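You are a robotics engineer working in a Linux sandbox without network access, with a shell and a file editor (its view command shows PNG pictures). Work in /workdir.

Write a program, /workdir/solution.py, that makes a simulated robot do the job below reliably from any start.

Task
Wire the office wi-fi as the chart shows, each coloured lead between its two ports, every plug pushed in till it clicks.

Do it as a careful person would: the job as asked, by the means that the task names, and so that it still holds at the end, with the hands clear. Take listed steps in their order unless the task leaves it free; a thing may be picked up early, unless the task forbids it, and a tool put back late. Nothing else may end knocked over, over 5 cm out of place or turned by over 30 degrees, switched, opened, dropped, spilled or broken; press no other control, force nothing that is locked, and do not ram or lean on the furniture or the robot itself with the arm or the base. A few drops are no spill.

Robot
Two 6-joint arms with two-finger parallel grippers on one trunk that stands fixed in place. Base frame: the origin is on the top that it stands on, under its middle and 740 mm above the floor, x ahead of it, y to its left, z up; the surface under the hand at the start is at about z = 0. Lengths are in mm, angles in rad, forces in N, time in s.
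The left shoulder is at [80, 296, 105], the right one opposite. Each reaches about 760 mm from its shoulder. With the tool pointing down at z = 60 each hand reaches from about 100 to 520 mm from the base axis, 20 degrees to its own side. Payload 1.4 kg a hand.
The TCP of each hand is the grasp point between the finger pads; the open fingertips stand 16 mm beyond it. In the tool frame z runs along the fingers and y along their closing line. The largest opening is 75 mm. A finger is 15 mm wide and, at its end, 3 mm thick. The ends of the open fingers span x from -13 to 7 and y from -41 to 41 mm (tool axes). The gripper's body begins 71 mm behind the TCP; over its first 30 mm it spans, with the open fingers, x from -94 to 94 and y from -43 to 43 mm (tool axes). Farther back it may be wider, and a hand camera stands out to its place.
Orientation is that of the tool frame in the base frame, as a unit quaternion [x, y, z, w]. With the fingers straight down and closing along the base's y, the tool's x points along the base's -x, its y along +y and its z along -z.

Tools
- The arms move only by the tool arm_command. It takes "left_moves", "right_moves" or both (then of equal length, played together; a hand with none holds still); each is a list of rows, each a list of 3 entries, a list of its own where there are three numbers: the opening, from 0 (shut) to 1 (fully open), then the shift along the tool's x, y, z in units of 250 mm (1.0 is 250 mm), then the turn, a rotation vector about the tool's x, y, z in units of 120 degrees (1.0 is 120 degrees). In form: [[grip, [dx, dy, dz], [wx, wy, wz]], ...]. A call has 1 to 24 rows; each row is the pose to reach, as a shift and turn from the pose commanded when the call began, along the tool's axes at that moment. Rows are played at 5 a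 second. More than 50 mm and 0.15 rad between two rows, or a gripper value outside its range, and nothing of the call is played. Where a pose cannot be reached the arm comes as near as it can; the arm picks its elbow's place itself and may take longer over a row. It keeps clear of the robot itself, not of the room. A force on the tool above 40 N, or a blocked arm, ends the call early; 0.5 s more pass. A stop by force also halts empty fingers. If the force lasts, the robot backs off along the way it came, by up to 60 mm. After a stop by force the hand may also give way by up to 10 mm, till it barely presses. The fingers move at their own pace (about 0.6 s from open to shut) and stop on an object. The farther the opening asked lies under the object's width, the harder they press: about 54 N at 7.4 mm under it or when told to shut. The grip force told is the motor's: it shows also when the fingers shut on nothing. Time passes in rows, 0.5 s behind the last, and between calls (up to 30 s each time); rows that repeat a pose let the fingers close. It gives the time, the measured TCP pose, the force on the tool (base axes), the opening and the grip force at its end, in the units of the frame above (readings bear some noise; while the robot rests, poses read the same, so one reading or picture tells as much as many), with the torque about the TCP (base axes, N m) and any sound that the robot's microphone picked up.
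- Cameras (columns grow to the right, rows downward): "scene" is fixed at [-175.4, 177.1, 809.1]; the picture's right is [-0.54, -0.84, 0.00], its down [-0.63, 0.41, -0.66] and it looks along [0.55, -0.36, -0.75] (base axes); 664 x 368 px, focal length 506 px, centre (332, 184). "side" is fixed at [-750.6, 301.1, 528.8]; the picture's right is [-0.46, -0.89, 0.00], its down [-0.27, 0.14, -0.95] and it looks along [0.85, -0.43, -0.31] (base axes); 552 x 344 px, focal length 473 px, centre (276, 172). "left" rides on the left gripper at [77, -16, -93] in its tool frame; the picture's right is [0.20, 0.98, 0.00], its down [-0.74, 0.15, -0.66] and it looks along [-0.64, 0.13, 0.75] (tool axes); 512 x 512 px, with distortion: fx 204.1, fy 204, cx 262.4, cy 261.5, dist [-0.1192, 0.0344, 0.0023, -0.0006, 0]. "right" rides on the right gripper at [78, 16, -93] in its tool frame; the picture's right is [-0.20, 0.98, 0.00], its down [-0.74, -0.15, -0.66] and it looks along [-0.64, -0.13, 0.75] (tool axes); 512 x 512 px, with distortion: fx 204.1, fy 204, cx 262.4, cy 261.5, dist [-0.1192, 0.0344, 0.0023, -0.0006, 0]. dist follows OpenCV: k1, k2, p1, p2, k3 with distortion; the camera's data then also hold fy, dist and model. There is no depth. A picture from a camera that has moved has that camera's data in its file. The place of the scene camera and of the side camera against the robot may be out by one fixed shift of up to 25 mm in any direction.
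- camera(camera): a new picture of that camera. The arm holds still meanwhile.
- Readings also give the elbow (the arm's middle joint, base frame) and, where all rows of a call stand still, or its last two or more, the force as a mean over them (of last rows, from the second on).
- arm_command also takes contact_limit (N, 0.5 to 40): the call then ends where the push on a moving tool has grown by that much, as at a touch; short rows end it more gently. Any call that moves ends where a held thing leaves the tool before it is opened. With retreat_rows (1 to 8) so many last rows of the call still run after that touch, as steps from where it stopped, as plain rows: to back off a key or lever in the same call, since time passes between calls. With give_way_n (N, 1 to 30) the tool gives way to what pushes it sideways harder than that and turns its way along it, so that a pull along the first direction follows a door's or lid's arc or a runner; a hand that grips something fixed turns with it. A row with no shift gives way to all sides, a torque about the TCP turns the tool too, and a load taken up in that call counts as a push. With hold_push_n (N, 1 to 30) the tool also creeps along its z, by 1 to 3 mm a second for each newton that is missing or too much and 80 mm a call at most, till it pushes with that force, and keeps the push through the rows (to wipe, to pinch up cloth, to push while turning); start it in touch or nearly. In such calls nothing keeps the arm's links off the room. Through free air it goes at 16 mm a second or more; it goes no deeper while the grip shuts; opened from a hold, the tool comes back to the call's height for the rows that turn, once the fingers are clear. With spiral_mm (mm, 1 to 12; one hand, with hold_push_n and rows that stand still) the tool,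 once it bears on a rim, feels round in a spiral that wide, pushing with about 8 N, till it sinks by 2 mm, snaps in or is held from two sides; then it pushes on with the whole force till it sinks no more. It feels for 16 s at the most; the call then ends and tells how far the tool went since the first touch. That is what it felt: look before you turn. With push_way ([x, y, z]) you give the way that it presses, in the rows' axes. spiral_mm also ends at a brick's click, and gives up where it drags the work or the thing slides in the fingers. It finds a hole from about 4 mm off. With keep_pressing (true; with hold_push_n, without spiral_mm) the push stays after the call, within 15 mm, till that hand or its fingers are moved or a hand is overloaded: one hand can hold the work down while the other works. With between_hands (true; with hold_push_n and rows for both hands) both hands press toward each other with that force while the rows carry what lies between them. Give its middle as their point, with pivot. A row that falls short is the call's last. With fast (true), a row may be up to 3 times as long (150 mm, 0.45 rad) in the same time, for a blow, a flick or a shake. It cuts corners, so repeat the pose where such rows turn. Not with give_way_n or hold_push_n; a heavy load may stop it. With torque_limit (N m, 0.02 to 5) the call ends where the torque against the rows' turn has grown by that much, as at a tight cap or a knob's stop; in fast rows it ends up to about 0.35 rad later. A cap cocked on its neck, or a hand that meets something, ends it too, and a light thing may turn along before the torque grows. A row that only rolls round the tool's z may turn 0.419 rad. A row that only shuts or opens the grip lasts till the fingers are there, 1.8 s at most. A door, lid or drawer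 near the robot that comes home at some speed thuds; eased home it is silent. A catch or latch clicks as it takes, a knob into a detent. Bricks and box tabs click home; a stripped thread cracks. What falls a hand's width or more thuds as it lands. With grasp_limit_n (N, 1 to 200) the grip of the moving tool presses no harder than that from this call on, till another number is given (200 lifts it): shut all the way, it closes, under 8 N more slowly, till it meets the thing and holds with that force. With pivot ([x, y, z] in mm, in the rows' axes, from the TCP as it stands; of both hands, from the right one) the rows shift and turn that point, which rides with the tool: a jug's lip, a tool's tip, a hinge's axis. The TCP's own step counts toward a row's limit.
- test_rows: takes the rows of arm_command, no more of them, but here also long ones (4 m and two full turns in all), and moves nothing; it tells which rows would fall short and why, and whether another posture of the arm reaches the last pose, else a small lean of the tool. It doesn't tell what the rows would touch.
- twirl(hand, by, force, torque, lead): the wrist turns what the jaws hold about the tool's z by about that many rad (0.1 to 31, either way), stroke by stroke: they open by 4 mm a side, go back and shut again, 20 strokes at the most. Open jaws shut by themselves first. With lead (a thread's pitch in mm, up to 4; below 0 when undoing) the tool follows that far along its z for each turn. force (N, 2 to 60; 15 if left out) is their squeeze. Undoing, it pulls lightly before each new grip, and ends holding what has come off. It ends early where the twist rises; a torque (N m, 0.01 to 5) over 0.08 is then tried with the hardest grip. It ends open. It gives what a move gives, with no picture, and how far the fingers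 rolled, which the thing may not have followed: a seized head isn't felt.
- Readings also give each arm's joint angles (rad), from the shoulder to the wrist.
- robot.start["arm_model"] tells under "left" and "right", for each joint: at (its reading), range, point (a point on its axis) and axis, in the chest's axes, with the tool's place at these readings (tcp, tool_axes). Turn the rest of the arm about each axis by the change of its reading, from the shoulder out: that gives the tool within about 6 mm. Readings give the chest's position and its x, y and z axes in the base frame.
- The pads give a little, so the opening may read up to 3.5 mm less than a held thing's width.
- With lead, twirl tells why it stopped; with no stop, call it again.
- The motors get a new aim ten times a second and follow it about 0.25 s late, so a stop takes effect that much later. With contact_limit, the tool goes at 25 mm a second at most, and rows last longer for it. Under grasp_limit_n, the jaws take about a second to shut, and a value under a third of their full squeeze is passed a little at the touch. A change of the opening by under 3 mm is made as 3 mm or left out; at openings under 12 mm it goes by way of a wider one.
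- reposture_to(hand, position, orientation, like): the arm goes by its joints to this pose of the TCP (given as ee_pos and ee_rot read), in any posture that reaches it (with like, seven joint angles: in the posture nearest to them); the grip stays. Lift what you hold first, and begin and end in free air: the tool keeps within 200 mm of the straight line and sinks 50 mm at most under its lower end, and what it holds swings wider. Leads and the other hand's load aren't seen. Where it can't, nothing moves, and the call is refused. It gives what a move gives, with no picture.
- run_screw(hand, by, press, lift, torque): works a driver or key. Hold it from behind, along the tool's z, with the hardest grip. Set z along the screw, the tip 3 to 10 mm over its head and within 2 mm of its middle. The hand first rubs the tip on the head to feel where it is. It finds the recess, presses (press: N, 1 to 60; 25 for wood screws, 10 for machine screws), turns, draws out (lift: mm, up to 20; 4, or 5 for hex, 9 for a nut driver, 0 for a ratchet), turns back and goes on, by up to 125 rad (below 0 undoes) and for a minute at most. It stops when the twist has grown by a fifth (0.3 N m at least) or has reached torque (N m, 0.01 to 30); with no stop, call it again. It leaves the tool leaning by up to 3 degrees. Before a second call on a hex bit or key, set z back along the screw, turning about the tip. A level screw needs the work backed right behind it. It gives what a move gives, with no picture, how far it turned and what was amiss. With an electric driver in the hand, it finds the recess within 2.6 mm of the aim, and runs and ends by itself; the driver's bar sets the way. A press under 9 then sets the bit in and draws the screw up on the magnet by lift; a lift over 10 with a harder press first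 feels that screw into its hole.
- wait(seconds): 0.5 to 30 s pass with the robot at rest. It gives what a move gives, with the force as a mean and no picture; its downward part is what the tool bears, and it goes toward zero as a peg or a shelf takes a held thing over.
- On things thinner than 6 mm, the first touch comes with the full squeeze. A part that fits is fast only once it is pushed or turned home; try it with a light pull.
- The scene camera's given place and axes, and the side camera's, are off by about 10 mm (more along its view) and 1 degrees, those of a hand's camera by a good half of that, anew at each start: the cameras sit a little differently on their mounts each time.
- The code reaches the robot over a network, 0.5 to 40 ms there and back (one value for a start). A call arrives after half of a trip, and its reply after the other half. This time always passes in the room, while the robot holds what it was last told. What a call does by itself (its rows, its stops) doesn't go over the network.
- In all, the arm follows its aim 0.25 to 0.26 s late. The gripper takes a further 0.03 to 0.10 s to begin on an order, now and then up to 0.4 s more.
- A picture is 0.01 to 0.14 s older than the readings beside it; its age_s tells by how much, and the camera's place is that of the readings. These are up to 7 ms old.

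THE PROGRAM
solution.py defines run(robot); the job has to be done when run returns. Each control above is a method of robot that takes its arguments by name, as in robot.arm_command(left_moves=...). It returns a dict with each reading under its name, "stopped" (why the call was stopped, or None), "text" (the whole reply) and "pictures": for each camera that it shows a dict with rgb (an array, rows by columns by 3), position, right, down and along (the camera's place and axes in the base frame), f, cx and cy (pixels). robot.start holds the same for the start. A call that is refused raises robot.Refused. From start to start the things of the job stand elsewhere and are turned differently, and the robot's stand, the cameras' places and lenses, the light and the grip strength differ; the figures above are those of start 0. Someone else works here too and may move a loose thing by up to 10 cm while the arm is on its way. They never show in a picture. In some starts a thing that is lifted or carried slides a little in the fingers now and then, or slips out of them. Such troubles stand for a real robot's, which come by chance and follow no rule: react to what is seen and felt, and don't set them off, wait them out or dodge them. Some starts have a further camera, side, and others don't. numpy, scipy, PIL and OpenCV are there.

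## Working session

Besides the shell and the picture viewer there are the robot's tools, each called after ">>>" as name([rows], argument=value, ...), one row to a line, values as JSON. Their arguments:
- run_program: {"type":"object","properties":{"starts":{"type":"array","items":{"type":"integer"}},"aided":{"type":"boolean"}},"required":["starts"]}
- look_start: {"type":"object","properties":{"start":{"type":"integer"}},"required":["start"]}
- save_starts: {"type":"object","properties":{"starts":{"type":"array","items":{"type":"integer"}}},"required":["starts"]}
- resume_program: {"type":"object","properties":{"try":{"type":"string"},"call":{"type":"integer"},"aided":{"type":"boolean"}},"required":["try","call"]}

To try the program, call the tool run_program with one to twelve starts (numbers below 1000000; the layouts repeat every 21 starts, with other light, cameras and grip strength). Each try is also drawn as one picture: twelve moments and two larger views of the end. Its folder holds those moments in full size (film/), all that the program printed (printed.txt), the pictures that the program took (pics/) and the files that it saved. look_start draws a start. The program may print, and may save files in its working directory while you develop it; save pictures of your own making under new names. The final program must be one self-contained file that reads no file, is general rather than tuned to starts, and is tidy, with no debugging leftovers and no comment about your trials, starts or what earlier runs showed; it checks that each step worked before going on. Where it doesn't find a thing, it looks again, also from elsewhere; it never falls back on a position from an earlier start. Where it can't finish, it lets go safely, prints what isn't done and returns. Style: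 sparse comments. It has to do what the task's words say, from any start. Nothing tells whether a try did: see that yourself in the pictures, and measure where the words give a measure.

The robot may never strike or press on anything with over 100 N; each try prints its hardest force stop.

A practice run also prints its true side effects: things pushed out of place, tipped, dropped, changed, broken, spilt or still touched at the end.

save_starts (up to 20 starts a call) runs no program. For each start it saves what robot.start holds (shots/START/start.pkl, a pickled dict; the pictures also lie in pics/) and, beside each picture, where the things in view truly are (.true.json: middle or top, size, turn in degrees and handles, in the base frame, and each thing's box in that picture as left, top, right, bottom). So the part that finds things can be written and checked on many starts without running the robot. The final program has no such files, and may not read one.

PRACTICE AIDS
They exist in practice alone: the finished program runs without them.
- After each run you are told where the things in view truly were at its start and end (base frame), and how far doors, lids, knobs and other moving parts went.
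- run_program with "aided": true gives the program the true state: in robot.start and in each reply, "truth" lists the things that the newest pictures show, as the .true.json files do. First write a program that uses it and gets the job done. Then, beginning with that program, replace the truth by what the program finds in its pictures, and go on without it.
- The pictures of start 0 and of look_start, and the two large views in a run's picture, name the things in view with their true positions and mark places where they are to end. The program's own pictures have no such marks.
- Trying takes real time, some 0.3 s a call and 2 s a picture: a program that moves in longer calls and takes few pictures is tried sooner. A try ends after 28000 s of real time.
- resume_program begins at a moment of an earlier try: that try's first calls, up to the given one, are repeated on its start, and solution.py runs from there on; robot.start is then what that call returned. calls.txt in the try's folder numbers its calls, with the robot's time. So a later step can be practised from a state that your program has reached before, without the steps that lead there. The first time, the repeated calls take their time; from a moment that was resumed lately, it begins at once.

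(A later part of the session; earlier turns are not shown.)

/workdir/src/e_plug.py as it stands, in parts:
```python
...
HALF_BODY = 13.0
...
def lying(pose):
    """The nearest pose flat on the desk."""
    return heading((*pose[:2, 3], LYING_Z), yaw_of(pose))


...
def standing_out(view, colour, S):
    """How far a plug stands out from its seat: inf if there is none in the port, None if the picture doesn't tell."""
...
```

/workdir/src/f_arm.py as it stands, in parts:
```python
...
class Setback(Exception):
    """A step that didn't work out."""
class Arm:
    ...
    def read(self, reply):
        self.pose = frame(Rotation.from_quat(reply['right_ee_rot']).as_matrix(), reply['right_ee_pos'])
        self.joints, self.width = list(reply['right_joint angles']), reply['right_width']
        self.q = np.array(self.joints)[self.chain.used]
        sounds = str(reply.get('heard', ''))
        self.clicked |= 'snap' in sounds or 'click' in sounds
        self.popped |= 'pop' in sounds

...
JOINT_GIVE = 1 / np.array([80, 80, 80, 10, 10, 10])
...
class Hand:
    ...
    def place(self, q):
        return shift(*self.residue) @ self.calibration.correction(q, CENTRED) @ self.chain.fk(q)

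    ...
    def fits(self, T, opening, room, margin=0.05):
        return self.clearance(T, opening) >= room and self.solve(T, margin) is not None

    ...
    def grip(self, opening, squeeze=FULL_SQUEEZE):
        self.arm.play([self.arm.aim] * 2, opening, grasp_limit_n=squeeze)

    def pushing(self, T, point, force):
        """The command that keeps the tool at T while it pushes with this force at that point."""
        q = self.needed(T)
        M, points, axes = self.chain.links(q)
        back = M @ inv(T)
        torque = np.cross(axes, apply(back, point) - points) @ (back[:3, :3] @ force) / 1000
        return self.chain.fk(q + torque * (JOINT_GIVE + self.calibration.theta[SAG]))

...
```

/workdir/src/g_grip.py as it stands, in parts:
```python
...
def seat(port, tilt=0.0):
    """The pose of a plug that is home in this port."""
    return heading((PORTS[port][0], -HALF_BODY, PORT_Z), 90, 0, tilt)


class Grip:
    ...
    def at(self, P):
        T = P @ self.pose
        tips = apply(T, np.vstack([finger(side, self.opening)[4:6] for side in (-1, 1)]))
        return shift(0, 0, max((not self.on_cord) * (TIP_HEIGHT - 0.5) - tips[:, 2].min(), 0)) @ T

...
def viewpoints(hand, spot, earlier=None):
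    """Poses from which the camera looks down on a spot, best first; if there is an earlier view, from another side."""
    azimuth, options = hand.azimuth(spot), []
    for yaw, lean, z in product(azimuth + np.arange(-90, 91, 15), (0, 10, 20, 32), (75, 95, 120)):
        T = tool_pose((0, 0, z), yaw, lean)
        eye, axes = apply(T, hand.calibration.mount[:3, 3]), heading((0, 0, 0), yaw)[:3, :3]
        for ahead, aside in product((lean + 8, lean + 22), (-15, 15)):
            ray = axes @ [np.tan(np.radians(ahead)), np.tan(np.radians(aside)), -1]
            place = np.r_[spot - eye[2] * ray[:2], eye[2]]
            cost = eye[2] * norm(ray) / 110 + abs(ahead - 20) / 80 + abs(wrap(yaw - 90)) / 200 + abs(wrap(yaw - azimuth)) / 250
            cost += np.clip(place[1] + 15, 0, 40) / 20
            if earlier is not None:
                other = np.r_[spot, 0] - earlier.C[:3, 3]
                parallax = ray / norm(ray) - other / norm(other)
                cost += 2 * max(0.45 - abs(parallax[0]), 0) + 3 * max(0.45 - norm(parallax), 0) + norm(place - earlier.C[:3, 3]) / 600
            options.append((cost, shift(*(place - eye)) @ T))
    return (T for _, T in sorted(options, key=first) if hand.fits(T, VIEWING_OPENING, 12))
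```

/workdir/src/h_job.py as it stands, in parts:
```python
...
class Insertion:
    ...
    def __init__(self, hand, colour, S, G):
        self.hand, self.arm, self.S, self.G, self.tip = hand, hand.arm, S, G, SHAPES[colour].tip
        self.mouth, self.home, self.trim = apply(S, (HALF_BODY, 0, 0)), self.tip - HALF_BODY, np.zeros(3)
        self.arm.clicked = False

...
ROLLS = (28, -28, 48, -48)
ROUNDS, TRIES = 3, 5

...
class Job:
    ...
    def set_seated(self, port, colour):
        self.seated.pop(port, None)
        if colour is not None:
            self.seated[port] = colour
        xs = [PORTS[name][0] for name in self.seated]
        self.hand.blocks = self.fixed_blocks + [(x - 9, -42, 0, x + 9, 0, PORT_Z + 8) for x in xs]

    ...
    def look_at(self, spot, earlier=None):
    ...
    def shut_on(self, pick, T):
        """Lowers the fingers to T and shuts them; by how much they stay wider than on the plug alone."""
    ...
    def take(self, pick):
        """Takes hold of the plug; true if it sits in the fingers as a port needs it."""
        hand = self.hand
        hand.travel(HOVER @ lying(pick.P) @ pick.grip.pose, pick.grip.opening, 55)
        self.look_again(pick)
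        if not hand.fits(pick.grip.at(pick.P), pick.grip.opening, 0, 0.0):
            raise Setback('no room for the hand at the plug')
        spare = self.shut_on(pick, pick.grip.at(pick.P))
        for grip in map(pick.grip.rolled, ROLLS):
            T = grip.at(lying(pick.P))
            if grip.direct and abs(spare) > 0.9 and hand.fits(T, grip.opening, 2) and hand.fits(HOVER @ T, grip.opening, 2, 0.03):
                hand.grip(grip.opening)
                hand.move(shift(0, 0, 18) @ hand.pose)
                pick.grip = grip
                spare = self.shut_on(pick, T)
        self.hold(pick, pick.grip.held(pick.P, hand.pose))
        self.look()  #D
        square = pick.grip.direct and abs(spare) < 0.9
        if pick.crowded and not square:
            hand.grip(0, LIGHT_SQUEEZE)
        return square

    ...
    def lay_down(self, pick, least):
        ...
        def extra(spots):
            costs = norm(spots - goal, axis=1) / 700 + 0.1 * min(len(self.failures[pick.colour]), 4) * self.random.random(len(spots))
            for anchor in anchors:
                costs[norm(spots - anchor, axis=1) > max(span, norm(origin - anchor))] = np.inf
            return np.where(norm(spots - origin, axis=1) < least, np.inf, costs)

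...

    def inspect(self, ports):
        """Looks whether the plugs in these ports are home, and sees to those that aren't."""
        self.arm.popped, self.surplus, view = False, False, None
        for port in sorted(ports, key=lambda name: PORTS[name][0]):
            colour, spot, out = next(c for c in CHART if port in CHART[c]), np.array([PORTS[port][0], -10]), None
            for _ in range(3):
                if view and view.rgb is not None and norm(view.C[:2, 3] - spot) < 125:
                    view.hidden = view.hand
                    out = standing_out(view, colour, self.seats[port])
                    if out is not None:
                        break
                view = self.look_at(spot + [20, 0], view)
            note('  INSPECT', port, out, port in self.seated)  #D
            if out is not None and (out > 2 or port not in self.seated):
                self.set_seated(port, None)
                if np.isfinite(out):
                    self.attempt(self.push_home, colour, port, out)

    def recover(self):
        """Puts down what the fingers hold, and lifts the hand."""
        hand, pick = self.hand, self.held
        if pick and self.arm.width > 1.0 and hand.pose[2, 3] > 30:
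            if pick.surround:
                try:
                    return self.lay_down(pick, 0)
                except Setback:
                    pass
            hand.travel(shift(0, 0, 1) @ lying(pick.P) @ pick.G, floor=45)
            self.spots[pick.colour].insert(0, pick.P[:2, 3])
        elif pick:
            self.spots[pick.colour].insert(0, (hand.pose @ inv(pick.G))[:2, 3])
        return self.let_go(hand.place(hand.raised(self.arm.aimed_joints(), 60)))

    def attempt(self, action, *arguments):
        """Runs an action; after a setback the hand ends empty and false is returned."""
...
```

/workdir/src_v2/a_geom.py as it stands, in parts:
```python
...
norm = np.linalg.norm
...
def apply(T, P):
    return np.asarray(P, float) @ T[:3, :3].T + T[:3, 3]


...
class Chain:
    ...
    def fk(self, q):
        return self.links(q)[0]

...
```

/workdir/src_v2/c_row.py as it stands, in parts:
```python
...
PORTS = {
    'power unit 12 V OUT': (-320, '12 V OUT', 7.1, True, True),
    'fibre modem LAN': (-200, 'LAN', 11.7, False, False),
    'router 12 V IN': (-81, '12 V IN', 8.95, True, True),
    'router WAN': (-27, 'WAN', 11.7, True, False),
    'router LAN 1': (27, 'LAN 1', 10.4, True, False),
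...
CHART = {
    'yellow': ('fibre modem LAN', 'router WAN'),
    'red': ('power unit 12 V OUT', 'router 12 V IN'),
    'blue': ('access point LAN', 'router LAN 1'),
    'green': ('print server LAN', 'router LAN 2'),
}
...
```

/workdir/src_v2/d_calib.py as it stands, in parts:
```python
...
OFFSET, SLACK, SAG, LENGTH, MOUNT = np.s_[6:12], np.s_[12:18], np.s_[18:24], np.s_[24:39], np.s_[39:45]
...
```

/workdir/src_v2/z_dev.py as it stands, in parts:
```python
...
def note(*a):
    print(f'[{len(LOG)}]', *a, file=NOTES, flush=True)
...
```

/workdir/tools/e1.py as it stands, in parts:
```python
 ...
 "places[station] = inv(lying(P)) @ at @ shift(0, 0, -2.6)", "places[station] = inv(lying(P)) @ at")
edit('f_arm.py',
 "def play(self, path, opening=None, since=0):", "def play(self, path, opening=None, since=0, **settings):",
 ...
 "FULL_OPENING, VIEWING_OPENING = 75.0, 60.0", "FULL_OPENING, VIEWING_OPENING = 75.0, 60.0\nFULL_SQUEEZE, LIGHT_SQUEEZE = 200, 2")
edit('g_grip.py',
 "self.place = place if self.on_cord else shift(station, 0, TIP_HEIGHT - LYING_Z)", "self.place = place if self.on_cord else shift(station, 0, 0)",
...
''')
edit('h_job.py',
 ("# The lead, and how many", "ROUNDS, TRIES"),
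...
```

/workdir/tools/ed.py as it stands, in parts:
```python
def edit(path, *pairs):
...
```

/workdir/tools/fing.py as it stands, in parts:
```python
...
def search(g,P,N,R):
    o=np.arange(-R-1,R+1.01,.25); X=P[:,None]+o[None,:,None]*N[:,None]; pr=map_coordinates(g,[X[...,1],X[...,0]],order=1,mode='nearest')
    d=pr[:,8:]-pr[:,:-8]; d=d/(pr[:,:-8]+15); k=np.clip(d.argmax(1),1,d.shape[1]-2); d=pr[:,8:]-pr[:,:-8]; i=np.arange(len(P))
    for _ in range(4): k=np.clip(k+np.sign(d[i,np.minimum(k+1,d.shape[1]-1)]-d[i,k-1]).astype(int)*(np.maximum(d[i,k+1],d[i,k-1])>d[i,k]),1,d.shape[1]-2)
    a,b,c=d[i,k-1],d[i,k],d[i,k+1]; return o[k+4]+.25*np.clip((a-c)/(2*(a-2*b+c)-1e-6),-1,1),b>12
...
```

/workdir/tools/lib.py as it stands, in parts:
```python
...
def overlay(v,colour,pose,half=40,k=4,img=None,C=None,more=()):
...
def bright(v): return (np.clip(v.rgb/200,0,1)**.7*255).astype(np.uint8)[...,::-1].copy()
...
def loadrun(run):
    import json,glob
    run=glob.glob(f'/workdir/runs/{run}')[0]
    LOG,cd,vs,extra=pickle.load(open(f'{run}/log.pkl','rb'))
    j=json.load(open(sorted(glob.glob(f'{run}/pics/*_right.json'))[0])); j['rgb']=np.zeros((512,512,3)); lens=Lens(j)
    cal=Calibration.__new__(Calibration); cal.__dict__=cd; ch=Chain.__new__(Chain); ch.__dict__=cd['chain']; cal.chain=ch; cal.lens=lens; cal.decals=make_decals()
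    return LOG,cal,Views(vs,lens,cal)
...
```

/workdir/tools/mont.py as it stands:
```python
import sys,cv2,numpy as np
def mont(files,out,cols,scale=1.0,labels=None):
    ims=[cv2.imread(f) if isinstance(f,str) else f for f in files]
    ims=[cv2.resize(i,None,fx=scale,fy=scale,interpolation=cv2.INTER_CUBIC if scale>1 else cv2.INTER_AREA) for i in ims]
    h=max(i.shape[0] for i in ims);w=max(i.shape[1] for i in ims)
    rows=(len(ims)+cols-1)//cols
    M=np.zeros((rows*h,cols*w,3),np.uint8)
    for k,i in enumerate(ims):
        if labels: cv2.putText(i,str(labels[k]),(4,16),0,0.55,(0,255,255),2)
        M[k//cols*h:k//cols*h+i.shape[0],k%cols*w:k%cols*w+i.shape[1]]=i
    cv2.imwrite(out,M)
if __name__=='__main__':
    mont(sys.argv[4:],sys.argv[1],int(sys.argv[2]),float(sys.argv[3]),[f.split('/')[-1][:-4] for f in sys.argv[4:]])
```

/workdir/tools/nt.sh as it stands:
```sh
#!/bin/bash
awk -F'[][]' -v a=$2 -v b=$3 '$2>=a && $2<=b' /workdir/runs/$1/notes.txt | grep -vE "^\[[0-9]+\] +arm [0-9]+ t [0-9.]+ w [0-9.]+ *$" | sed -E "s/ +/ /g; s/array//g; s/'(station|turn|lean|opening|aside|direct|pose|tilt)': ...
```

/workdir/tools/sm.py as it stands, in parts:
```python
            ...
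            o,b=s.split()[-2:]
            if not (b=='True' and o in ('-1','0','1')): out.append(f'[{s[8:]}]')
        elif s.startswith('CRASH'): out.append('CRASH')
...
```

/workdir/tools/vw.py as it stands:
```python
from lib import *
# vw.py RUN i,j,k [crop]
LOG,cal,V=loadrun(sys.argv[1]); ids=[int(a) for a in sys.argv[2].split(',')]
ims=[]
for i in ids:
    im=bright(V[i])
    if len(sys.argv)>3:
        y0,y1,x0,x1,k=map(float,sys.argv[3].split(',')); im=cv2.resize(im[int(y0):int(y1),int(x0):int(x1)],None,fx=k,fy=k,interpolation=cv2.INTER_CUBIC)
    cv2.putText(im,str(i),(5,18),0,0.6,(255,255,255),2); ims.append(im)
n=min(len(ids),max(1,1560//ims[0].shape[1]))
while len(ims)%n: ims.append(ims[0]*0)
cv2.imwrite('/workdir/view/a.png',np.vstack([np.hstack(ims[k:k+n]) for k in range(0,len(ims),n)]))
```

View /workdir/view/a.png

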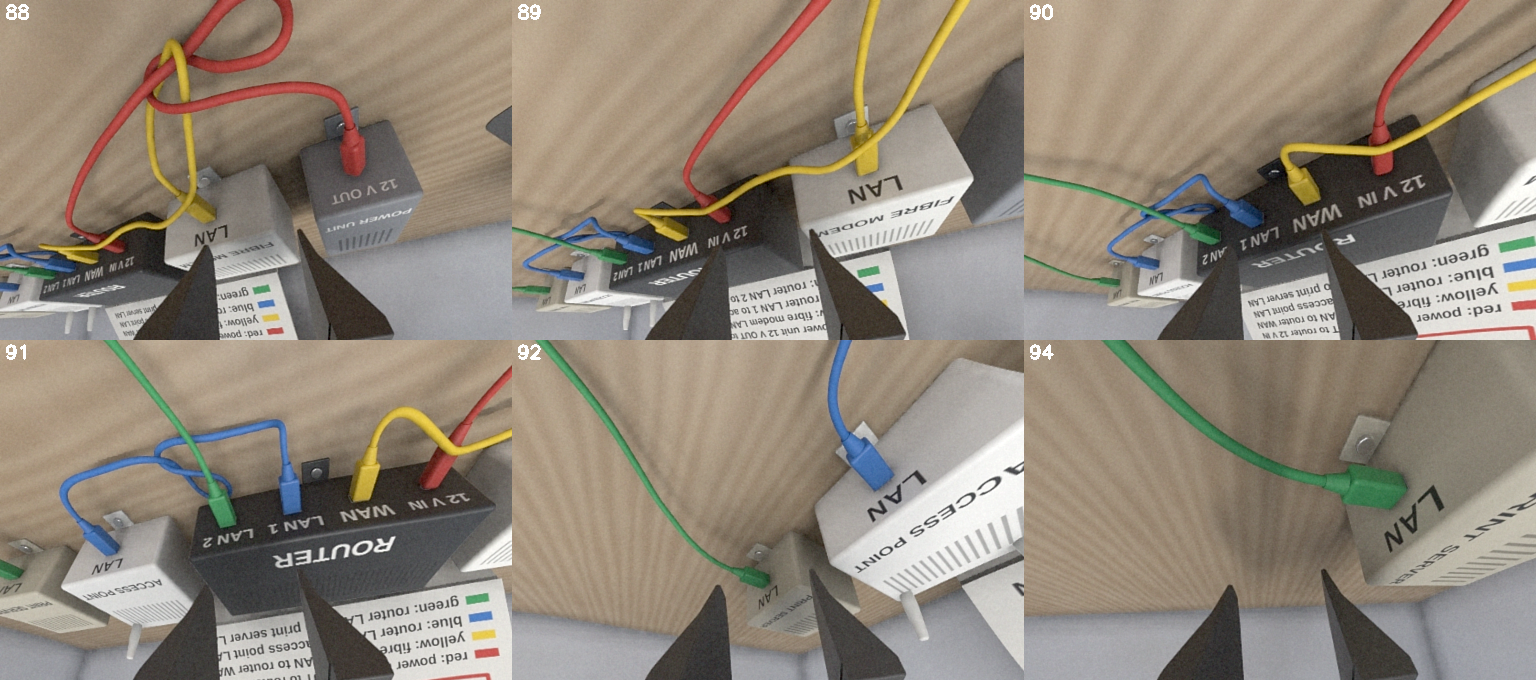

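```bash
cd /workdir/tools; cat > ins.py <<'E'
import sys,re,glob
import numpy as np
# ins.py PAT : per insertion, the tip after each feel
for run in sorted(glob.glob('/workdir/runs/'+sys.argv[1])):
    L=open(run+'/notes.txt').read().split('\n'); cur=None; rows=0
    for l in L:
        if m:=re.search(r'arm (\d+) t',l): rows=int(m[1])
        if 'STEP' in l: cur=[]; sl=[]; v0=None
        if cur is None: continue
        if m:=re.search(r'slip (\S+) (\S+) edges (\S+)',l): sl.append(f'{float(m[1]):.1f}/{float(m[2]):.0f}')
        if m:=re.search(r'view (\d+)',l): v=m[1]
        if (m:=re.search(r'tip \[(.*?)\]',l)) and rows>=22: cur.append('(%.1f %.1f %.1f)'%tuple(map(float,m[1].split())))
        if m:=re.search(r'SEATED (\w+) (.*) (True|False)|SETBACK the plug did not',l):
            if len(cur)>int(sys.argv[2]): print(run[-10:],v,(m[2] or 'FAIL')[:14],sl,' '.join(cur))
            cur=[]
E
python ins.py '014*' 1; python tipb.py '014*' | cut -c1-130 | awk '{print}' | sed -E 's/centre err \[[^]]*\]//'
```

```text
014_start0 45 print server L ['0.0/-1'] (1.7 2.4 1.0) (-1.7 9.5 1.2)
014_start0 69 access point L ['0.0/-1', '0.0/-1'] (1.2 1.0 0.3) (0.7 1.1 1.7) (0.6 0.7 3.6) (-1.5 7.9 0.8)
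014_start0 76 router LAN 1 ['-0.8/-1'] (-0.3 0.4 -1.9) (-0.9 8.3 1.3)
014_start1 47 access point L ['0.5/0'] (-1.3 2.3 -0.5) (-0.7 7.5 -0.0)
014_start1 53 router LAN 1 ['0.5/-5'] (-0.7 -1.2 -2.5) (-0.8 6.1 0.9)
014_start1 64 router LAN 2 ['-0.2/0', '-0.2/0'] (0.1 1.7 -3.0) (1.0 1.6 0.1) (-1.4 1.4 -1.3) (0.5 1.5 -2.9) (-0.1 1.7 -0.5) (-1.1 8.8 1.2)
014_start4 56 router LAN 1 ['0.0/-1', '-0.2/-1'] (0.5 0.8 -1.8) (0.8 0.8 -3.7) (-0.8 3.0 0.7)
014_start4 62 router LAN 2 ['0.0/0'] (0.8 0.2 -1.6) (-1.1 7.8 0.4)
014_start6 9 fibre modem LA ['0.8/3'] (1.3 5.3 -0.6) (0.1 4.8 -0.4) (1.2 5.9 -0.3)
014_start6 22 power unit 12  ['0.0/-2'] (1.6 0.4 -6.6) (0.9 4.3 0.6)
014_start6 41 print server L ['1.0/3', '0.0/1', '-0.2/0'] (1.7 1.0 1.6) (1.1 1.2 -1.2) (0.8 1.1 -0.0) (2.0 1.2 -1.5) (3.2 0.9 1.9) (-0.1 1.7 -0.7) (0.7 1.2 4.8) (1.2 1.3 -3.0) (6.3 1.1 1.6) (-1.1 8.6 1.3)
014_start6 47 access point L ['-1.8/-12'] (0.9 -0.1 -2.2) (-1.2 2.7 -0.6)
014_start6 62 FAIL ['-1.0/1', '2.0/-16'] (1.8 -1.4 -0.6) (1.6 -1.3 -0.9)
014_start6 75 router LAN 2 ['-1.8/-2', '-0.8/0'] (0.7 -0.8 -2.8) (0.4 -0.6 -1.4) (0.7 -0.7 0.4) (-1.0 7.0 0.5)
014_start7 52 access point L ['0.2/1', '0.2/1', '0.0/1'] (0.6 1.2 -0.3) (-0.4 1.9 1.2) (0.9 1.0 1.5) (0.8 1.3 -1.3) (1.3 0.9 -0.6) (-2.2 1.9 0.9) (-0.9 0.7 2.0) (-1.3 8.6 0.0)
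014_start7 59 router LAN 1 ['-0.5/-1', '-0.2/-1'] (0.1 0.6 -3.4) (-1.1 0.5 -0.7) (-0.7 7.5 1.1)
014_start7 70 router LAN 2 ['-0.2/-2', '-0.2/-2'] (-0.0 2.0 -2.1) (0.1 2.0 -2.3) (-1.1 2.7 0.8)
014_start7 74 FAIL ['-0.2/-2', '-0.2/-2'] (0.5 12.1 -0.6) (0.1 11.6 -0.3) (-0.2 11.4 -0.4) (0.8 11.0 -0.9) (0.0 12.1 -0.7) (0.6 11.1 0.5)
start0 9 fibre modem LA  yaw -0.5 pitch 2 2.3 tip err [0.45 2.5  0.15]
start0 15 router WAN      yaw -0.5 pitch 0 0.3 tip err [0.77 1.14 0.31]
start0 25 power unit 12   yaw -1.2 pitch 0 1.1 tip err [0.79 2.12 1.37]
start0 36 router 12 V IN  yaw -140.7 pitch 1 -0.0 tip err [ 15.33 -41.82  -0.19]
start0 45 print server L  yaw 0.7 pitch 0 -0.0 tip err [ 0.27 -1.04 -0.06]
start0 68 access point L  yaw -0.2 pitch 0 -0.2 tip err [-0.09  0.98 -0.54]
start0 69 access point L  yaw -0.3 pitch 0 0.1 tip err [ 0.73  0.68 -0.52]
start0 76 router LAN 1    yaw -0.1 pitch 0 -0.5 tip err [ 0.54  0.62 -0.6 ]
start0 86 router LAN 2    yaw 0.7 pitch 0 -0.1 tip err [0.27 2.38 0.36]
start1 9 fibre modem LA  yaw -1.2 pitch 0 0.0 tip err [0.92 2.06 0.55]
start1 15 router WAN      yaw -0.3 pitch 1 0.3 tip err [ 0.42  3.14 -0.11]
start1 25 power unit 12   yaw -1.2 pitch -1 0.1 tip err [1.66 0.45 0.14]
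start1 31 router 12 V IN  yaw -0.2 pitch 0 -1.5 tip err [ 0.38  1.39 -1.  ]
start1 37 print server L  yaw -0.2 pitch -2 -1.9 tip err [ 0.57  2.79 -0.8 ]
start1 47 access point L  yaw 0.8 pitch -1 -0.2 tip err [0.22 2.1  0.21]
start1 53 router LAN 1    yaw 0.8 pitch -5 -4.3 tip err [ 0.09  3.58 -0.53]
start1 63 router LAN 2    yaw -0.3 pitch 2 0.1 tip err [ 0.78  0.06 -0.59]
start1 64 router LAN 2    yaw -0.0 pitch 2 0.1 tip err [ 1.11 -0.09 -0.34]
start4 9 fibre modem LA  yaw -1.2 pitch 4 4.6 tip err [0.69 1.38 0.78]
start4 15 router WAN      yaw -0.0 pitch 0 0.2 tip err [-0.37  1.28 -0.01]
start4 22 power unit 12   yaw 0.1 pitch -1 0.1 tip err [-0.26  1.6   1.31]
start4 32 router 12 V IN  yaw 179.7 pitch 4 0.8 tip err [ -0.09 -45.82  -1.34]
start4 42 print server L  yaw -0.1 pitch 0 -0.4 tip err [-0.46 -0.02 -0.63]
start4 48 access point L  yaw 0.8 pitch -2 -0.7 tip err [-0.82  2.44 -0.14]
start4 55 router LAN 1    yaw 0.7 pitch -1 -0.4 tip err [-0.14  1.31 -0.03]
start4 56 router LAN 1    yaw 0.7 pitch 0 -0.1 tip err [-0.11  1.51  0.08]
start4 62 router LAN 2    yaw -0.3 pitch 0 -0.2 tip err [-0.1   2.07  0.31]
```

```bash
cd /workdir/tools; cat > ins2.py <<'E'
import sys,re,glob
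import numpy as np
np.set_printoptions(precision=1,suppress=True,linewidth=200)
D={}
for run in sorted(glob.glob('/workdir/runs/'+sys.argv[1])):
    L=open(run+'/notes.txt').read().split('\n'); tips=[]
    for l in L:
        if m:=re.search(r'arm (\d+) t',l): rows=int(m[1])
        if 'STEP' in l: tips=[]
        if (m:=re.search(r'tip \[(.*?)\] ang \[(.*?)\]',l)): tips.append((rows,np.array(m[1].split(),float),np.array(m[2].split(),float)))
        if m:=re.search(r'captured \w+ (.*) try (\d)',l): cap=tips[-1]; so=tips[-2]; k=int(m[2])
        if m:=re.search(r'SEATED (\w+) (.*) True',l): D.setdefault(m[2],[]).append(np.r_[so[1],cap[1],tips[-1][1],k])
for p,v in D.items():
    v=np.array(v); print(p.ljust(20),len(v),'standoff',v[:,:3].mean(0),'capt',v[:,3:6].mean(0),v[:,3:6].std(0),'home',v[:,6:9].mean(0),v[:,6:9].std(0),v[:,9].astype(int))
E
python ins2.py '01[34]*'
```

```text
fibre modem LAN      9 standoff [ 0.1 -6.6 -0.6] capt [ 1.   7.1 -0.1] [0.6 1.4 0.9] home [ 0.9 13.   0.4] [0.8 1.4 0.5] [0 1 0 0 0 0 0 1 0]
power unit 12 V OUT  8 standoff [ 0.2 -7.3 -1.6] capt [ 1.4  5.1 -0.6] [0.4 0.9 0.6] home [ 1.9  9.9 -0.2] [0.3 0.9 0.5] [0 0 0 0 0 0 1 0]
router 12 V IN       8 standoff [-0.2 -7.2 -1. ] capt [-0.   5.1  0.5] [0.4 0.5 0.5] home [0.1 8.3 0.4] [0.5 0.5 0.5] [0 0 0 0 0 0 0 0]
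print server LAN     8 standoff [ 0.7 -6.5 -0. ] capt [-1.3  8.4  0.5] [0.2 2.4 0.5] home [-0.9 14.   0.7] [0.6 1.3 0.5] [0 3 1 0 0 0 9 0]
access point LAN     8 standoff [-0.3 -6.1 -0.4] capt [-1.4  6.6  0.6] [0.4 1.9 0.8] home [-1.5 12.5  1.1] [0.4 1.2 0.7] [0 1 3 1 0 0 1 7]
router LAN 1         8 standoff [-0.6 -6.4 -0.7] capt [-0.9  6.3  0.8] [0.2 1.9 0.4] home [-0.3 12.2  0.7] [0.5 1.  0.4] [4 2 1 1 0 2 0 2]
router LAN 2         8 standoff [-0.  -6.1 -0.5] capt [-1.2  6.6  0.5] [0.3 2.4 0.4] home [-0.8 13.1  0.6] [0.5 0.8 0.4] [5 0 0 5 0 1 3 2]
router WAN           8 standoff [-0.6 -7.3 -1. ] capt [-0.1  7.3  0.1] [0.5 1.  0.3] home [-0.3 11.  -0.2] [0.4 0.9 0.3] [0 0 0 0 0 0 0 0]
```

```bash
cd /workdir/tools; grep -nE "stopped|out of reach" ../runs/014_start*/notes.txt | grep -v "arm was blocked" | cut -c9-260; n=$(grep -m1 "SETBACK" ../runs/014_start1/notes.txt | sed -E 's/\[([0-9]+)\].*/\1/'); ./nt.sh 014_start1 $((n-10)) $((n+3)) 200; python - <<E
from lib import *
LOG,cal,V=loadrun('014_start1')
for n,kw,r in LOG[$n-3:$n]:
    if r.get('stopped'): print(r['stopped'], r['text'][-600:])
E
```

```text
014_start1/notes.txt:105:[61]         arm 24 t 92.8 w 0.0 stopped in row 5 (right hand): the held thing left the tool; the commanded pose is now the measured one
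014_start1/notes.txt:107:[62] SETBACK the arm was stopped on its way
[53] view 18 marks 7 tool [ 64.34 -107.37 74.96 90.15 10.09 -0.44] res [-0.1 -0.19 0.1 ]
[53] confirm 0.01 [ 10.69 -170.12 5.61] [13.85 2.85 7.03]
[53] confirm 0.02 [ 1.87 -133.3 5.88] [14.67 2.75 8.57]
[53] option [ 1.87 -133.3 5.88] 15 power unit 12 V OUT 0.0 cord 6 (True, (-2, 29, 0, 0), 28, 0)
[53] option [ 10.69 -170.12 5.61] 14 power unit 12 V OUT 0.25 cord 5 (True, (-2, 29, 0, -10), 28, 0)
[53] travel [ -8.45 -136. 50.8 14.67 29. 0. ] routes 1 wanted 10 spare 51.0
[55] view 19 marks 5 tool [ -8.28 -135.93 51.69 14.7 28.45 0.07] res [-0.12 0.15 0.06]
[55] refit [ 1.71 -133.1 5.44] [13.57 -0.39 4.31] doubt [0.02 0.02 0.09]
[59] gripped [-9.89 -0. 12.48 -0. 29.1 0. ] asked [-10.66 0. 12.7 -0. 29. 0. ] width 11.0
[60] view 20 marks 4 tool [ -8.17 -134.79 18.44 13.54 29.06 -0.03] res [-0.13 -0.01 -0.05]
[60] travel [-311.18 -54.89 46.82 90. 29.1 45. ] routes 3 wanted 10 spare 2.1
[61] arm 24 t 92.8 w 0.0 stopped in row 5 (right hand): the held thing left the tool; the commanded pose is now the measured one
[62] rep 0 t 93.5 w 0.0
[62] SETBACK the arm was stopped on its way
[64] STEP red
[64] travel [ -9.44 -101.24 75. 76.69 10. 0. ] routes 1 wanted 10 spare 37.3
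stopped in row 5 (right hand): the held thing left the tool; the commanded pose is now the measured one elbow: [35.1, 304.1, 365.1]
right_ee_pos: [265.3, -210.5, 92.9]
right_ee_rot: [0.232, 0.941, -0.051, 0.242]
right_force: [2.2, 0.6, -0.8]
right_torque: [0.0, 0.03, -0.03]
right_width: 0.0
right_finger_force: 38.4
right_joint angles: [0.565, -0.361, 0.0, 2.255, 0.967, 1.991, 0.988]
right_elbow: [-2.0, -338.9, 352.0]
right joints allow a turn about the tool's z of: [1.047, -3.316]
chest position: [0.2, -0.0, 105.1]
chest axes: [[1.0, 0.0, 0.0], [0.0, 1.0, 0.0], [0.0, 0.0, 1.0]]
stops so far: 1
stopped in row 5 (right hand): the held thing left the tool; the commanded pose is now the measured one
```

```bash
cd /workdir/tools; grep -E "STEP|option|  spot |gripped" ../runs/014_start0/notes.txt | sed -n '/STEP blue/,$p' | head -28 | sed -E 's/ +/ /g' | cut -c1-150; python vw.py 014_start0 47,51,56,60,64,71 0,340,0,512,1
```

```text
[147] STEP blue
[151] option [ 81.25 -31.52 5.19] -147 access point LAN 0.88 cord 7 (False, (19, 20, 180, 10), 28, 0)
[151] option [103.09 -63.07 5.43] -146 access point LAN 0.43 cord 7 (False, (0, 20, 180, 0), 28, 0)
[156] gripped [ 5.76 0. 13.17 -180. 20.29 0. ] asked [ 6.34 -0. 12.99 180. 20. 0. ] width 13.0
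[157] spot [ 253.18 -138.12] yaw -39 swing -97 rests -68 cost 1.01
[162] STEP blue
[168] option [ 96.21 -35.66 6.64] -152 access point LAN 0.63 cord 7 (False, (0, 20, 180, 10), 22, 0)
[173] gripped [ 5.52 0. 14.24 180. 20.35 -0. ] asked [ 6.34 2.67 14.63 180. 20. 10. ] width 13.0
[174] spot [ 246.25 -140.26] yaw -42 swing -100 rests -71 cost 1.86
[179] STEP blue
[183] option [ 215.8 -172.94 7.18] -89 access point LAN 0.55 cord 7 (False, (19, 0, 180, 0), 28, 0)
[183] option [ 234.91 -159.81 8.66] -50 access point LAN 0.55 cord 7 (False, (19, 0, 180, 0), 28, 0)
[188] gripped [ 20.28 0. 11.41 -180. 0.06 0. ] asked [ 19.7 0. 12.3 180. 0. 0. ] width 12.8
[189] spot [ 320.53 -187.87] yaw -59 swing -78 rests -59 cost 0.5
[194] STEP blue
[198] option [ 317.98 -186.5 6.76] -51 access point LAN 0.64 cord 7 (False, (19, 0, 180, 0), 22, -2)
[198] option [ 342.41 -180.29 7.55] -24 access point LAN 0.85 cord 7 (False, (np.float64(-89.0), 0, 180, 0), 22, 0)
[203] gripped [ 18.6 0. 12.44 180. -0.32 -0. ] asked [ 19.7 -2. 12.3 180. 0. 0. ] width 13.0
[204] spot [ 287.75 -171.53] yaw -59 swing -82 rests -59 cost 0.63
[210] STEP blue
[214] option [ 289.83 -181.25 6.15] -65 access point LAN 0.04 cord 7 (True, (-2, 33, 0, 0), 22, 0)
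[214] option [ 343.3 -183.9 6.59] -22 access point LAN 0.68 cord 7 (False, (-20, 0, 0, 0), 22, -2)
[219] gripped [-10.8 0. 12.13 0. 32.91 0. ] asked [-11.63 0. 12.43 -0. 33. 0. ] width 13.0
[236] STEP blue
[242] option [259.99 -37.33 7.49] 48 router LAN 1 0.04 cord 3 (True, (-2, 33, 0, 0), 22, 0)
[248] gripped [-11.17 -0. 10.9 0. 33.42 -0. ] asked [-11.63 0. 12.43 -0. 33. 0. ] width 13.0
[260] STEP green
[272] option [ 137.07 -133.14 4.33] 157 router LAN 2 0.2 cord 6 (True, (-2, 33, -16, 0), 35, 0)
```

View /workdir/view/a.png

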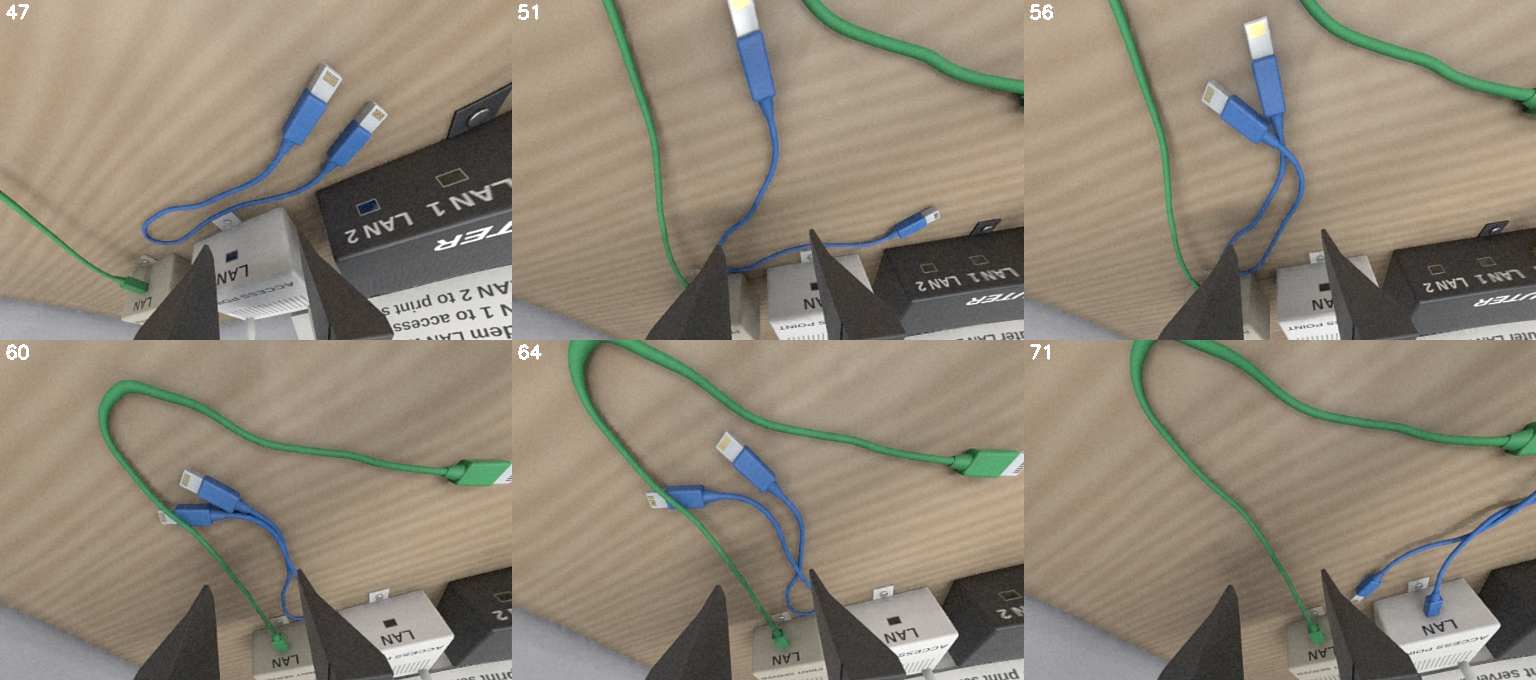

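```bash
cd /workdir/tools; cat > t2.py <<'E'
from lib import *
import re,glob
ims=[]
for run in sorted(glob.glob('/workdir/runs/014*')):
    name=run.split('/')[-1]; LOG,cal,V=loadrun(name); v=None
    for l in open(run+'/notes.txt'):
        if m:=re.search(r'view (\d+) marks',l): v=int(m[1])
        if (m:=re.search(r'INSPECT (.*) (\S+) True',l)) and m[2] in ('2','3'):
            port=m[1]; c=next(c for c in CHART if port in CHART[c]); w=V[v]; w.hidden=w.hand
            print(name,v,port,m[2],w.C[:3,3],len(w.points)); ims.append(overlay(w,c,seat(port),30,6))
mont(ims,'/workdir/view/a.png',4) if 0 else None
while len(ims)%4: ims.append(ims[0]*0)
cv2.imwrite('/workdir/view/a.png',np.vstack([np.hstack(ims[k:k+4]) for k in range(0,len(ims),4)]))
E
python t2.py; n=$(grep -m1 "INSPECT router WAN 3" ../runs/014_start7/notes.txt | sed -E 's/\[([0-9]+)\].*/\1/'); ./nt.sh 014_start7 $n $((n+18)) 140
```

```text
014_start3 68 router 12 V IN 2 [ -37.71 -122.62  127.56] 6
014_start3 68 router WAN 2 [ -37.71 -122.62  127.56] 6
014_start3 69 router LAN 2 2 [  65.81 -122.64  128.37] 6
014_start4 66 router WAN 2 [ -37.88 -123.68  132.72] 6
014_start7 74 router WAN 3 [-13.46 -81.26 201.48] 5
[248] view 74 marks 5 tool [ 14.45 13.87 120.13 84.09 10.17 -0.38] res [0.27 0.11 0.17]
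[248] standing out red 0 0.02
[248] INSPECT router 12 V IN 0 True
[248] standing out yellow 3 0.02
[248] INSPECT router WAN 3 True
[248] travel [-27. -35.63 80.43 90. 33. 0. ] routes 1 wanted 10 spare 2.9
[253] arm 18 t 440.6 w 12.9 stopped in row 9 (right hand): the arm was blocked; the commanded pose is now the measured one
[254] rep 0 t 441.3 w 12.9
[254] tip [ 0.03 11.77 -0.29] ang [-0.01 -0.56 -0.06] trim [0. 0. 0.]
[254] pressed 24 (0, 0)
[255] arm 23 t 444.2 w 12.9 stopped in row 12 (right hand): the arm was blocked; the commanded pose is now the measured one
[256] rep 0 t 445.0 w 12.9
[256] tip [ 0.49 12.11 -0.56] ang [-0.18 2.65 0.37] trim [0. 0. 0.]
[256] pressed 26 (0, 3.5)
[257] arm 24 t 448.1 w 12.9 stopped in row 14 (right hand): the arm was blocked; the commanded pose is now the measured one
[258] rep 0 t 448.9 w 12.9
[258] tip [ 0.11 11.55 -0.27] ang [ 0.01 -3.42 0.29] trim [0. 0. 0.]
[258] pressed 26 (0, -3.5)
[259] arm 23 t 451.8 w 12.9 stopped in row 12 (right hand): the arm was blocked; the commanded pose is now the measured one
[260] rep 0 t 452.5 w 12.9
[260] tip [-0.2 11.42 -0.39] ang [ 2.49 -0.57 0.06] trim [0. 0. 0.]
[260] pressed 27 (3, 0)
[261] arm 23 t 455.4 w 12.9 stopped in row 12 (right hand): the arm was blocked; the commanded pose is now the measured one
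[262] rep 0 t 456.1 w 12.9
[262] tip [ 0.79 10.97 -0.91] ang [-2.65 0.09 -0.09] trim [0. 0. 0.]
[262] pressed 27 (-3, 0)
[263] arm 23 t 458.9 w 12.9 stopped in row 11 (right hand): the arm was blocked; the commanded pose is now the measured one
[264] rep 0 t 459.6 w 12.9
[264] tip [ 0.03 12.06 -0.7 ] ang [-0.15 6.05 0.27] trim [0. 0. 0.]
[264] pressed 28 (0, 7)
[265] arm 24 t 462.9 w 12.9 stopped in row 14 (right hand): the arm was blocked; the commanded pose is now the measured one
[266] rep 0 t 463.6 w 12.9
[266] tip [ 0.63 11.09 0.53] ang [-0.39 -6.6 0.15] trim [0. 0. 0.]
[266] pressed 28 (0, -7)
```

View /workdir/view/a.png

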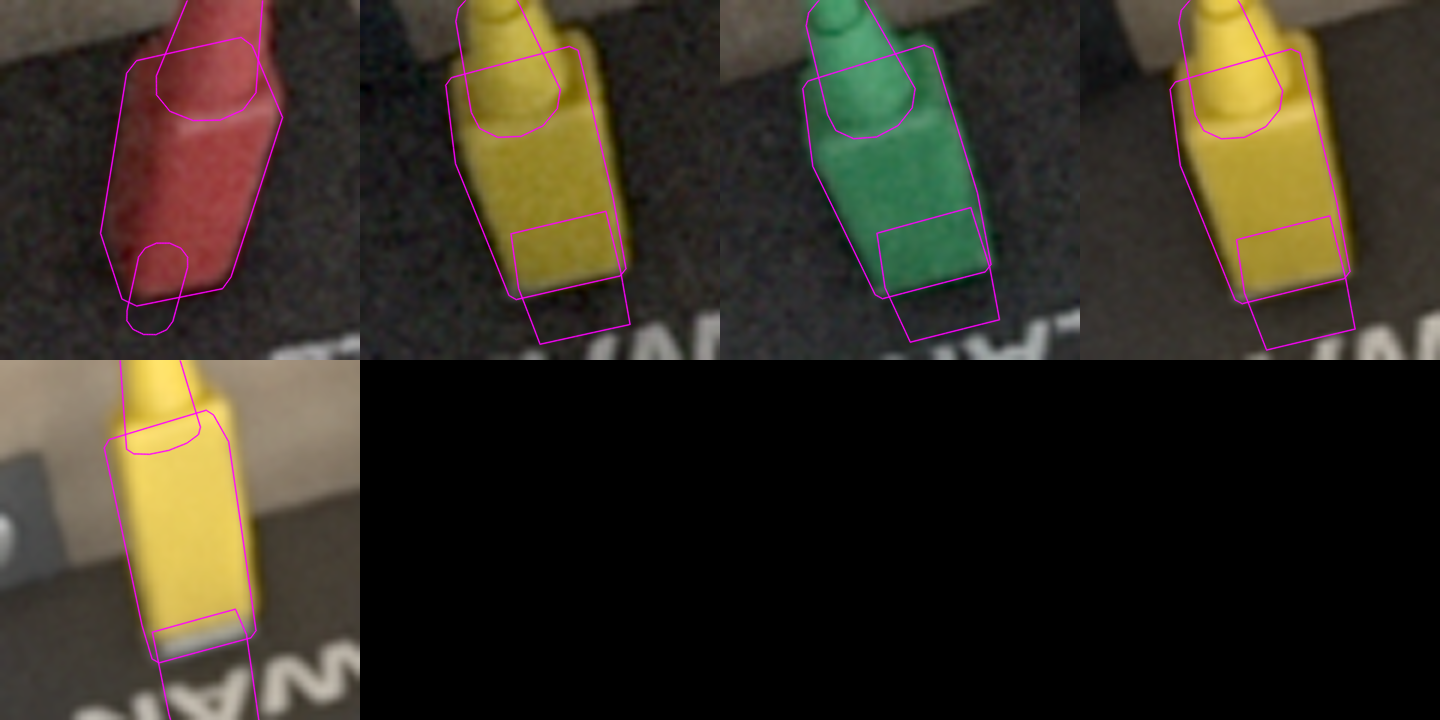

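```bash
cd /workdir/tools; cat > fin.py <<'E'
from lib import *
import re,glob
# fin.py PAT : the last views of the power unit / modem and of the router per run
ims=[]
for run in sorted(glob.glob('/workdir/runs/'+sys.argv[1]), key=lambda r:int(r.split('start')[-1])):
    name=run.split('/')[-1]; LOG,cal,V=loadrun(name); v=None; got={}
    for l in open(run+'/notes.txt'):
        if m:=re.search(r'view (\d+) marks',l): v=int(m[1])
        if m:=re.search(r'INSPECT (.*) (\S+) (True|False)',l): got[m[1]]=v
    for p in sys.argv[2].split(','):
        k=[q for q in got if q.startswith(p)]
        if not k: continue
        im=cv2.resize(bright(V[got[k[0]]])[:320],None,fx=.75,fy=.75,interpolation=cv2.INTER_AREA); cv2.putText(im,name[9:]+':'+str(got[k[0]]),(5,18),0,0.6,(255,255,255),2); ims.append(im)
while len(ims)%4: ims.append(ims[0]*0)
cv2.imwrite('/workdir/view/a.png',np.vstack([np.hstack(ims[k:k+4]) for k in range(0,len(ims),4)]))
E
python fin.py '014*' power,fibre; python - <<E
from lib import *
LOG,cal,V=loadrun('014_start7')
print({k for n,kw,r in LOG if n=='camera' for k in r})
E
```

```text
{'stopped', 'taken', 'truth', 'text'}
```

View /workdir/view/a.png

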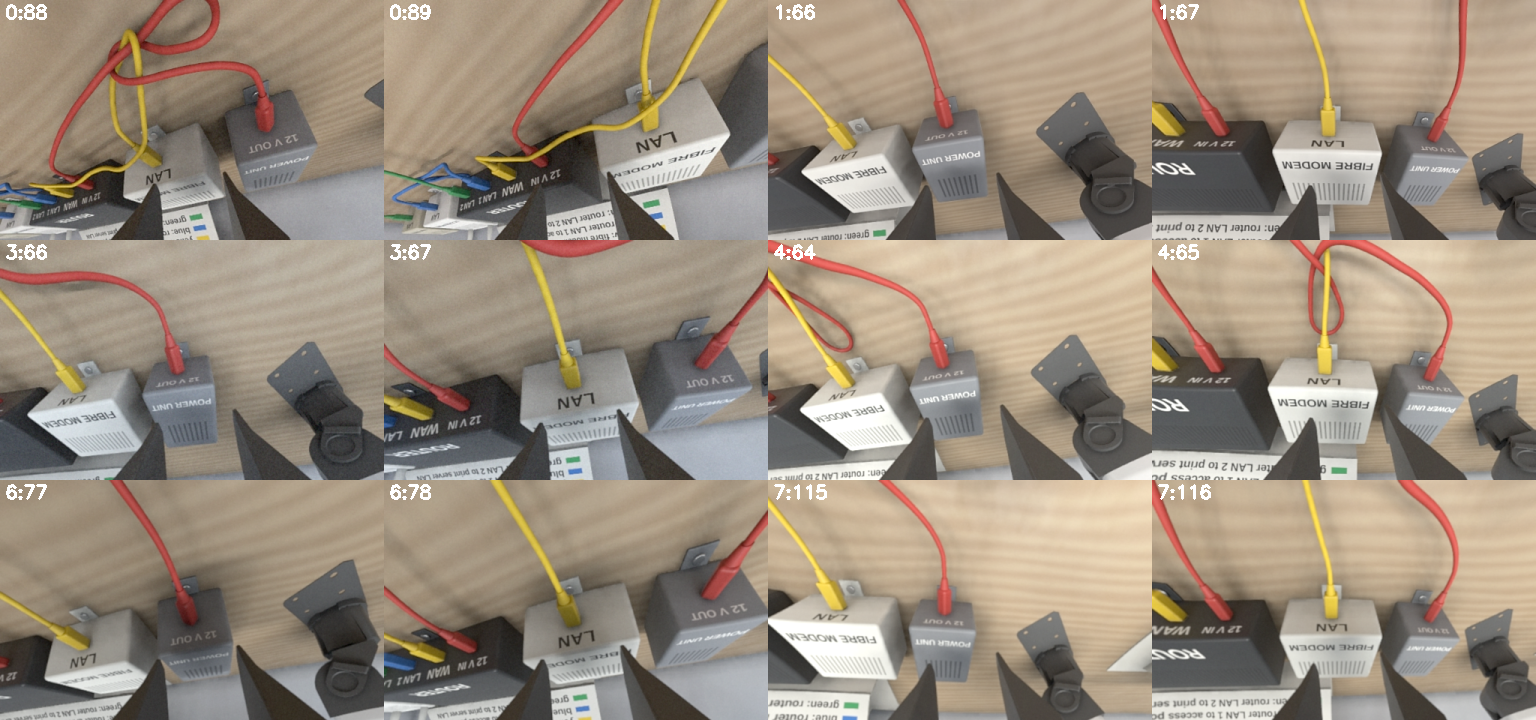

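```bash
cd /workdir/tools; cat > e2.py <<'E'
from ed import edit
edit('f_arm.py',
 "        return self.chain.fk(q + torque * (JOINT_GIVE + self.calibration.theta[SAG]))",
 "        theta = self.calibration.theta\n        return self.chain.fk(q + torque * (JOINT_GIVE + theta[SAG]) + theta[SLACK] * np.tanh(torque / 0.2))")
edit('g_grip.py',
 "            cost += np.clip(place[1] + 15, 0, 40) / 20\n            if earlier is not None:",
 "            cost += np.clip(place[1] + 15, 0, 40) / 20\n            if earlier is None:\n                cost += (lean + 22 - ahead) / 40\n            else:")
edit('h_job.py',
 "apply(S, (HALF_BODY, 0, 0)), self.tip - HALF_BODY", "apply(S, (HALF_BODY, 0, 0)) + [0, 0, 0.6], self.tip - HALF_BODY",
 """        if not hand.fits(pick.grip.at(pick.P), pick.grip.opening, 0, 0.0):
            raise Setback('no room for the hand at the plug')
        spare = self.shut_on(pick, pick.grip.at(pick.P))
""", """        poses = [T for T in map(pick.grip.at, (pick.P, lying(pick.P))) if hand.fits(T, pick.grip.opening, 0, 0.0)]
        if not poses:
            raise Setback('no room for the hand at the plug')
        spare = self.shut_on(pick, poses[0])
""",
 """            for anchor in anchors:
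""", """            for other in self.spots[pick.colour]:
                costs += np.maximum(1 - norm(spots - other, axis=1) / 50, 0)
            for anchor in anchors:
""",
 ("    def inspect(self, ports):", "    def recover(self):"),
 '''    def gaps(self, colour, port):
        """How far the plug stands out from its port, in the last picture and then in new ones."""
        spot, view = np.array([PORTS[port][0], -10]), self.fresh[-1] if self.fresh else None
        for k in range(4):
            if k:
                view = self.look_at(spot + [20, 0], view)
            if view and norm(view.C[:2, 3] - spot) < 125 and view.C[2, 3] > 110:
                view.hidden = view.hand
                gap = standing_out(view, colour, self.seats[port])
                if gap is not None:
                    yield gap

    def inspect(self, ports):
        """Looks whether the plugs in these ports are home, and sees to those that aren't."""
        self.arm.popped = self.surplus = False
        for port in sorted(ports, key=lambda name: PORTS[name][0]):
            colour = next(c for c in CHART if port in CHART[c])
            gaps = self.gaps(colour, port)
            gap = next(gaps, None)
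            if gap is not None and gap > WIDEST_GAP and port in self.seated:
                gap = min(gap, next(gaps, gap))
            note('  INSPECT', port, gap, port in self.seated)  #D
            if gap is not None and (gap > WIDEST_GAP or port not in self.seated):
                self.set_seated(port, None)
                if np.isfinite(gap):
                    self.attempt(self.push_home, colour, port, gap)

''',
 "ROUNDS, TRIES = 3, 5", "ROUNDS, TRIES, WIDEST_GAP = 3, 5, 3")
E
python e2.py; cd ..; tools/build.sh z_dev.py; sed -i "s/o in ('-1','0','1')/o in ('-1','0','1','2')/" tools/sm.py
```

```text
built 1873
```

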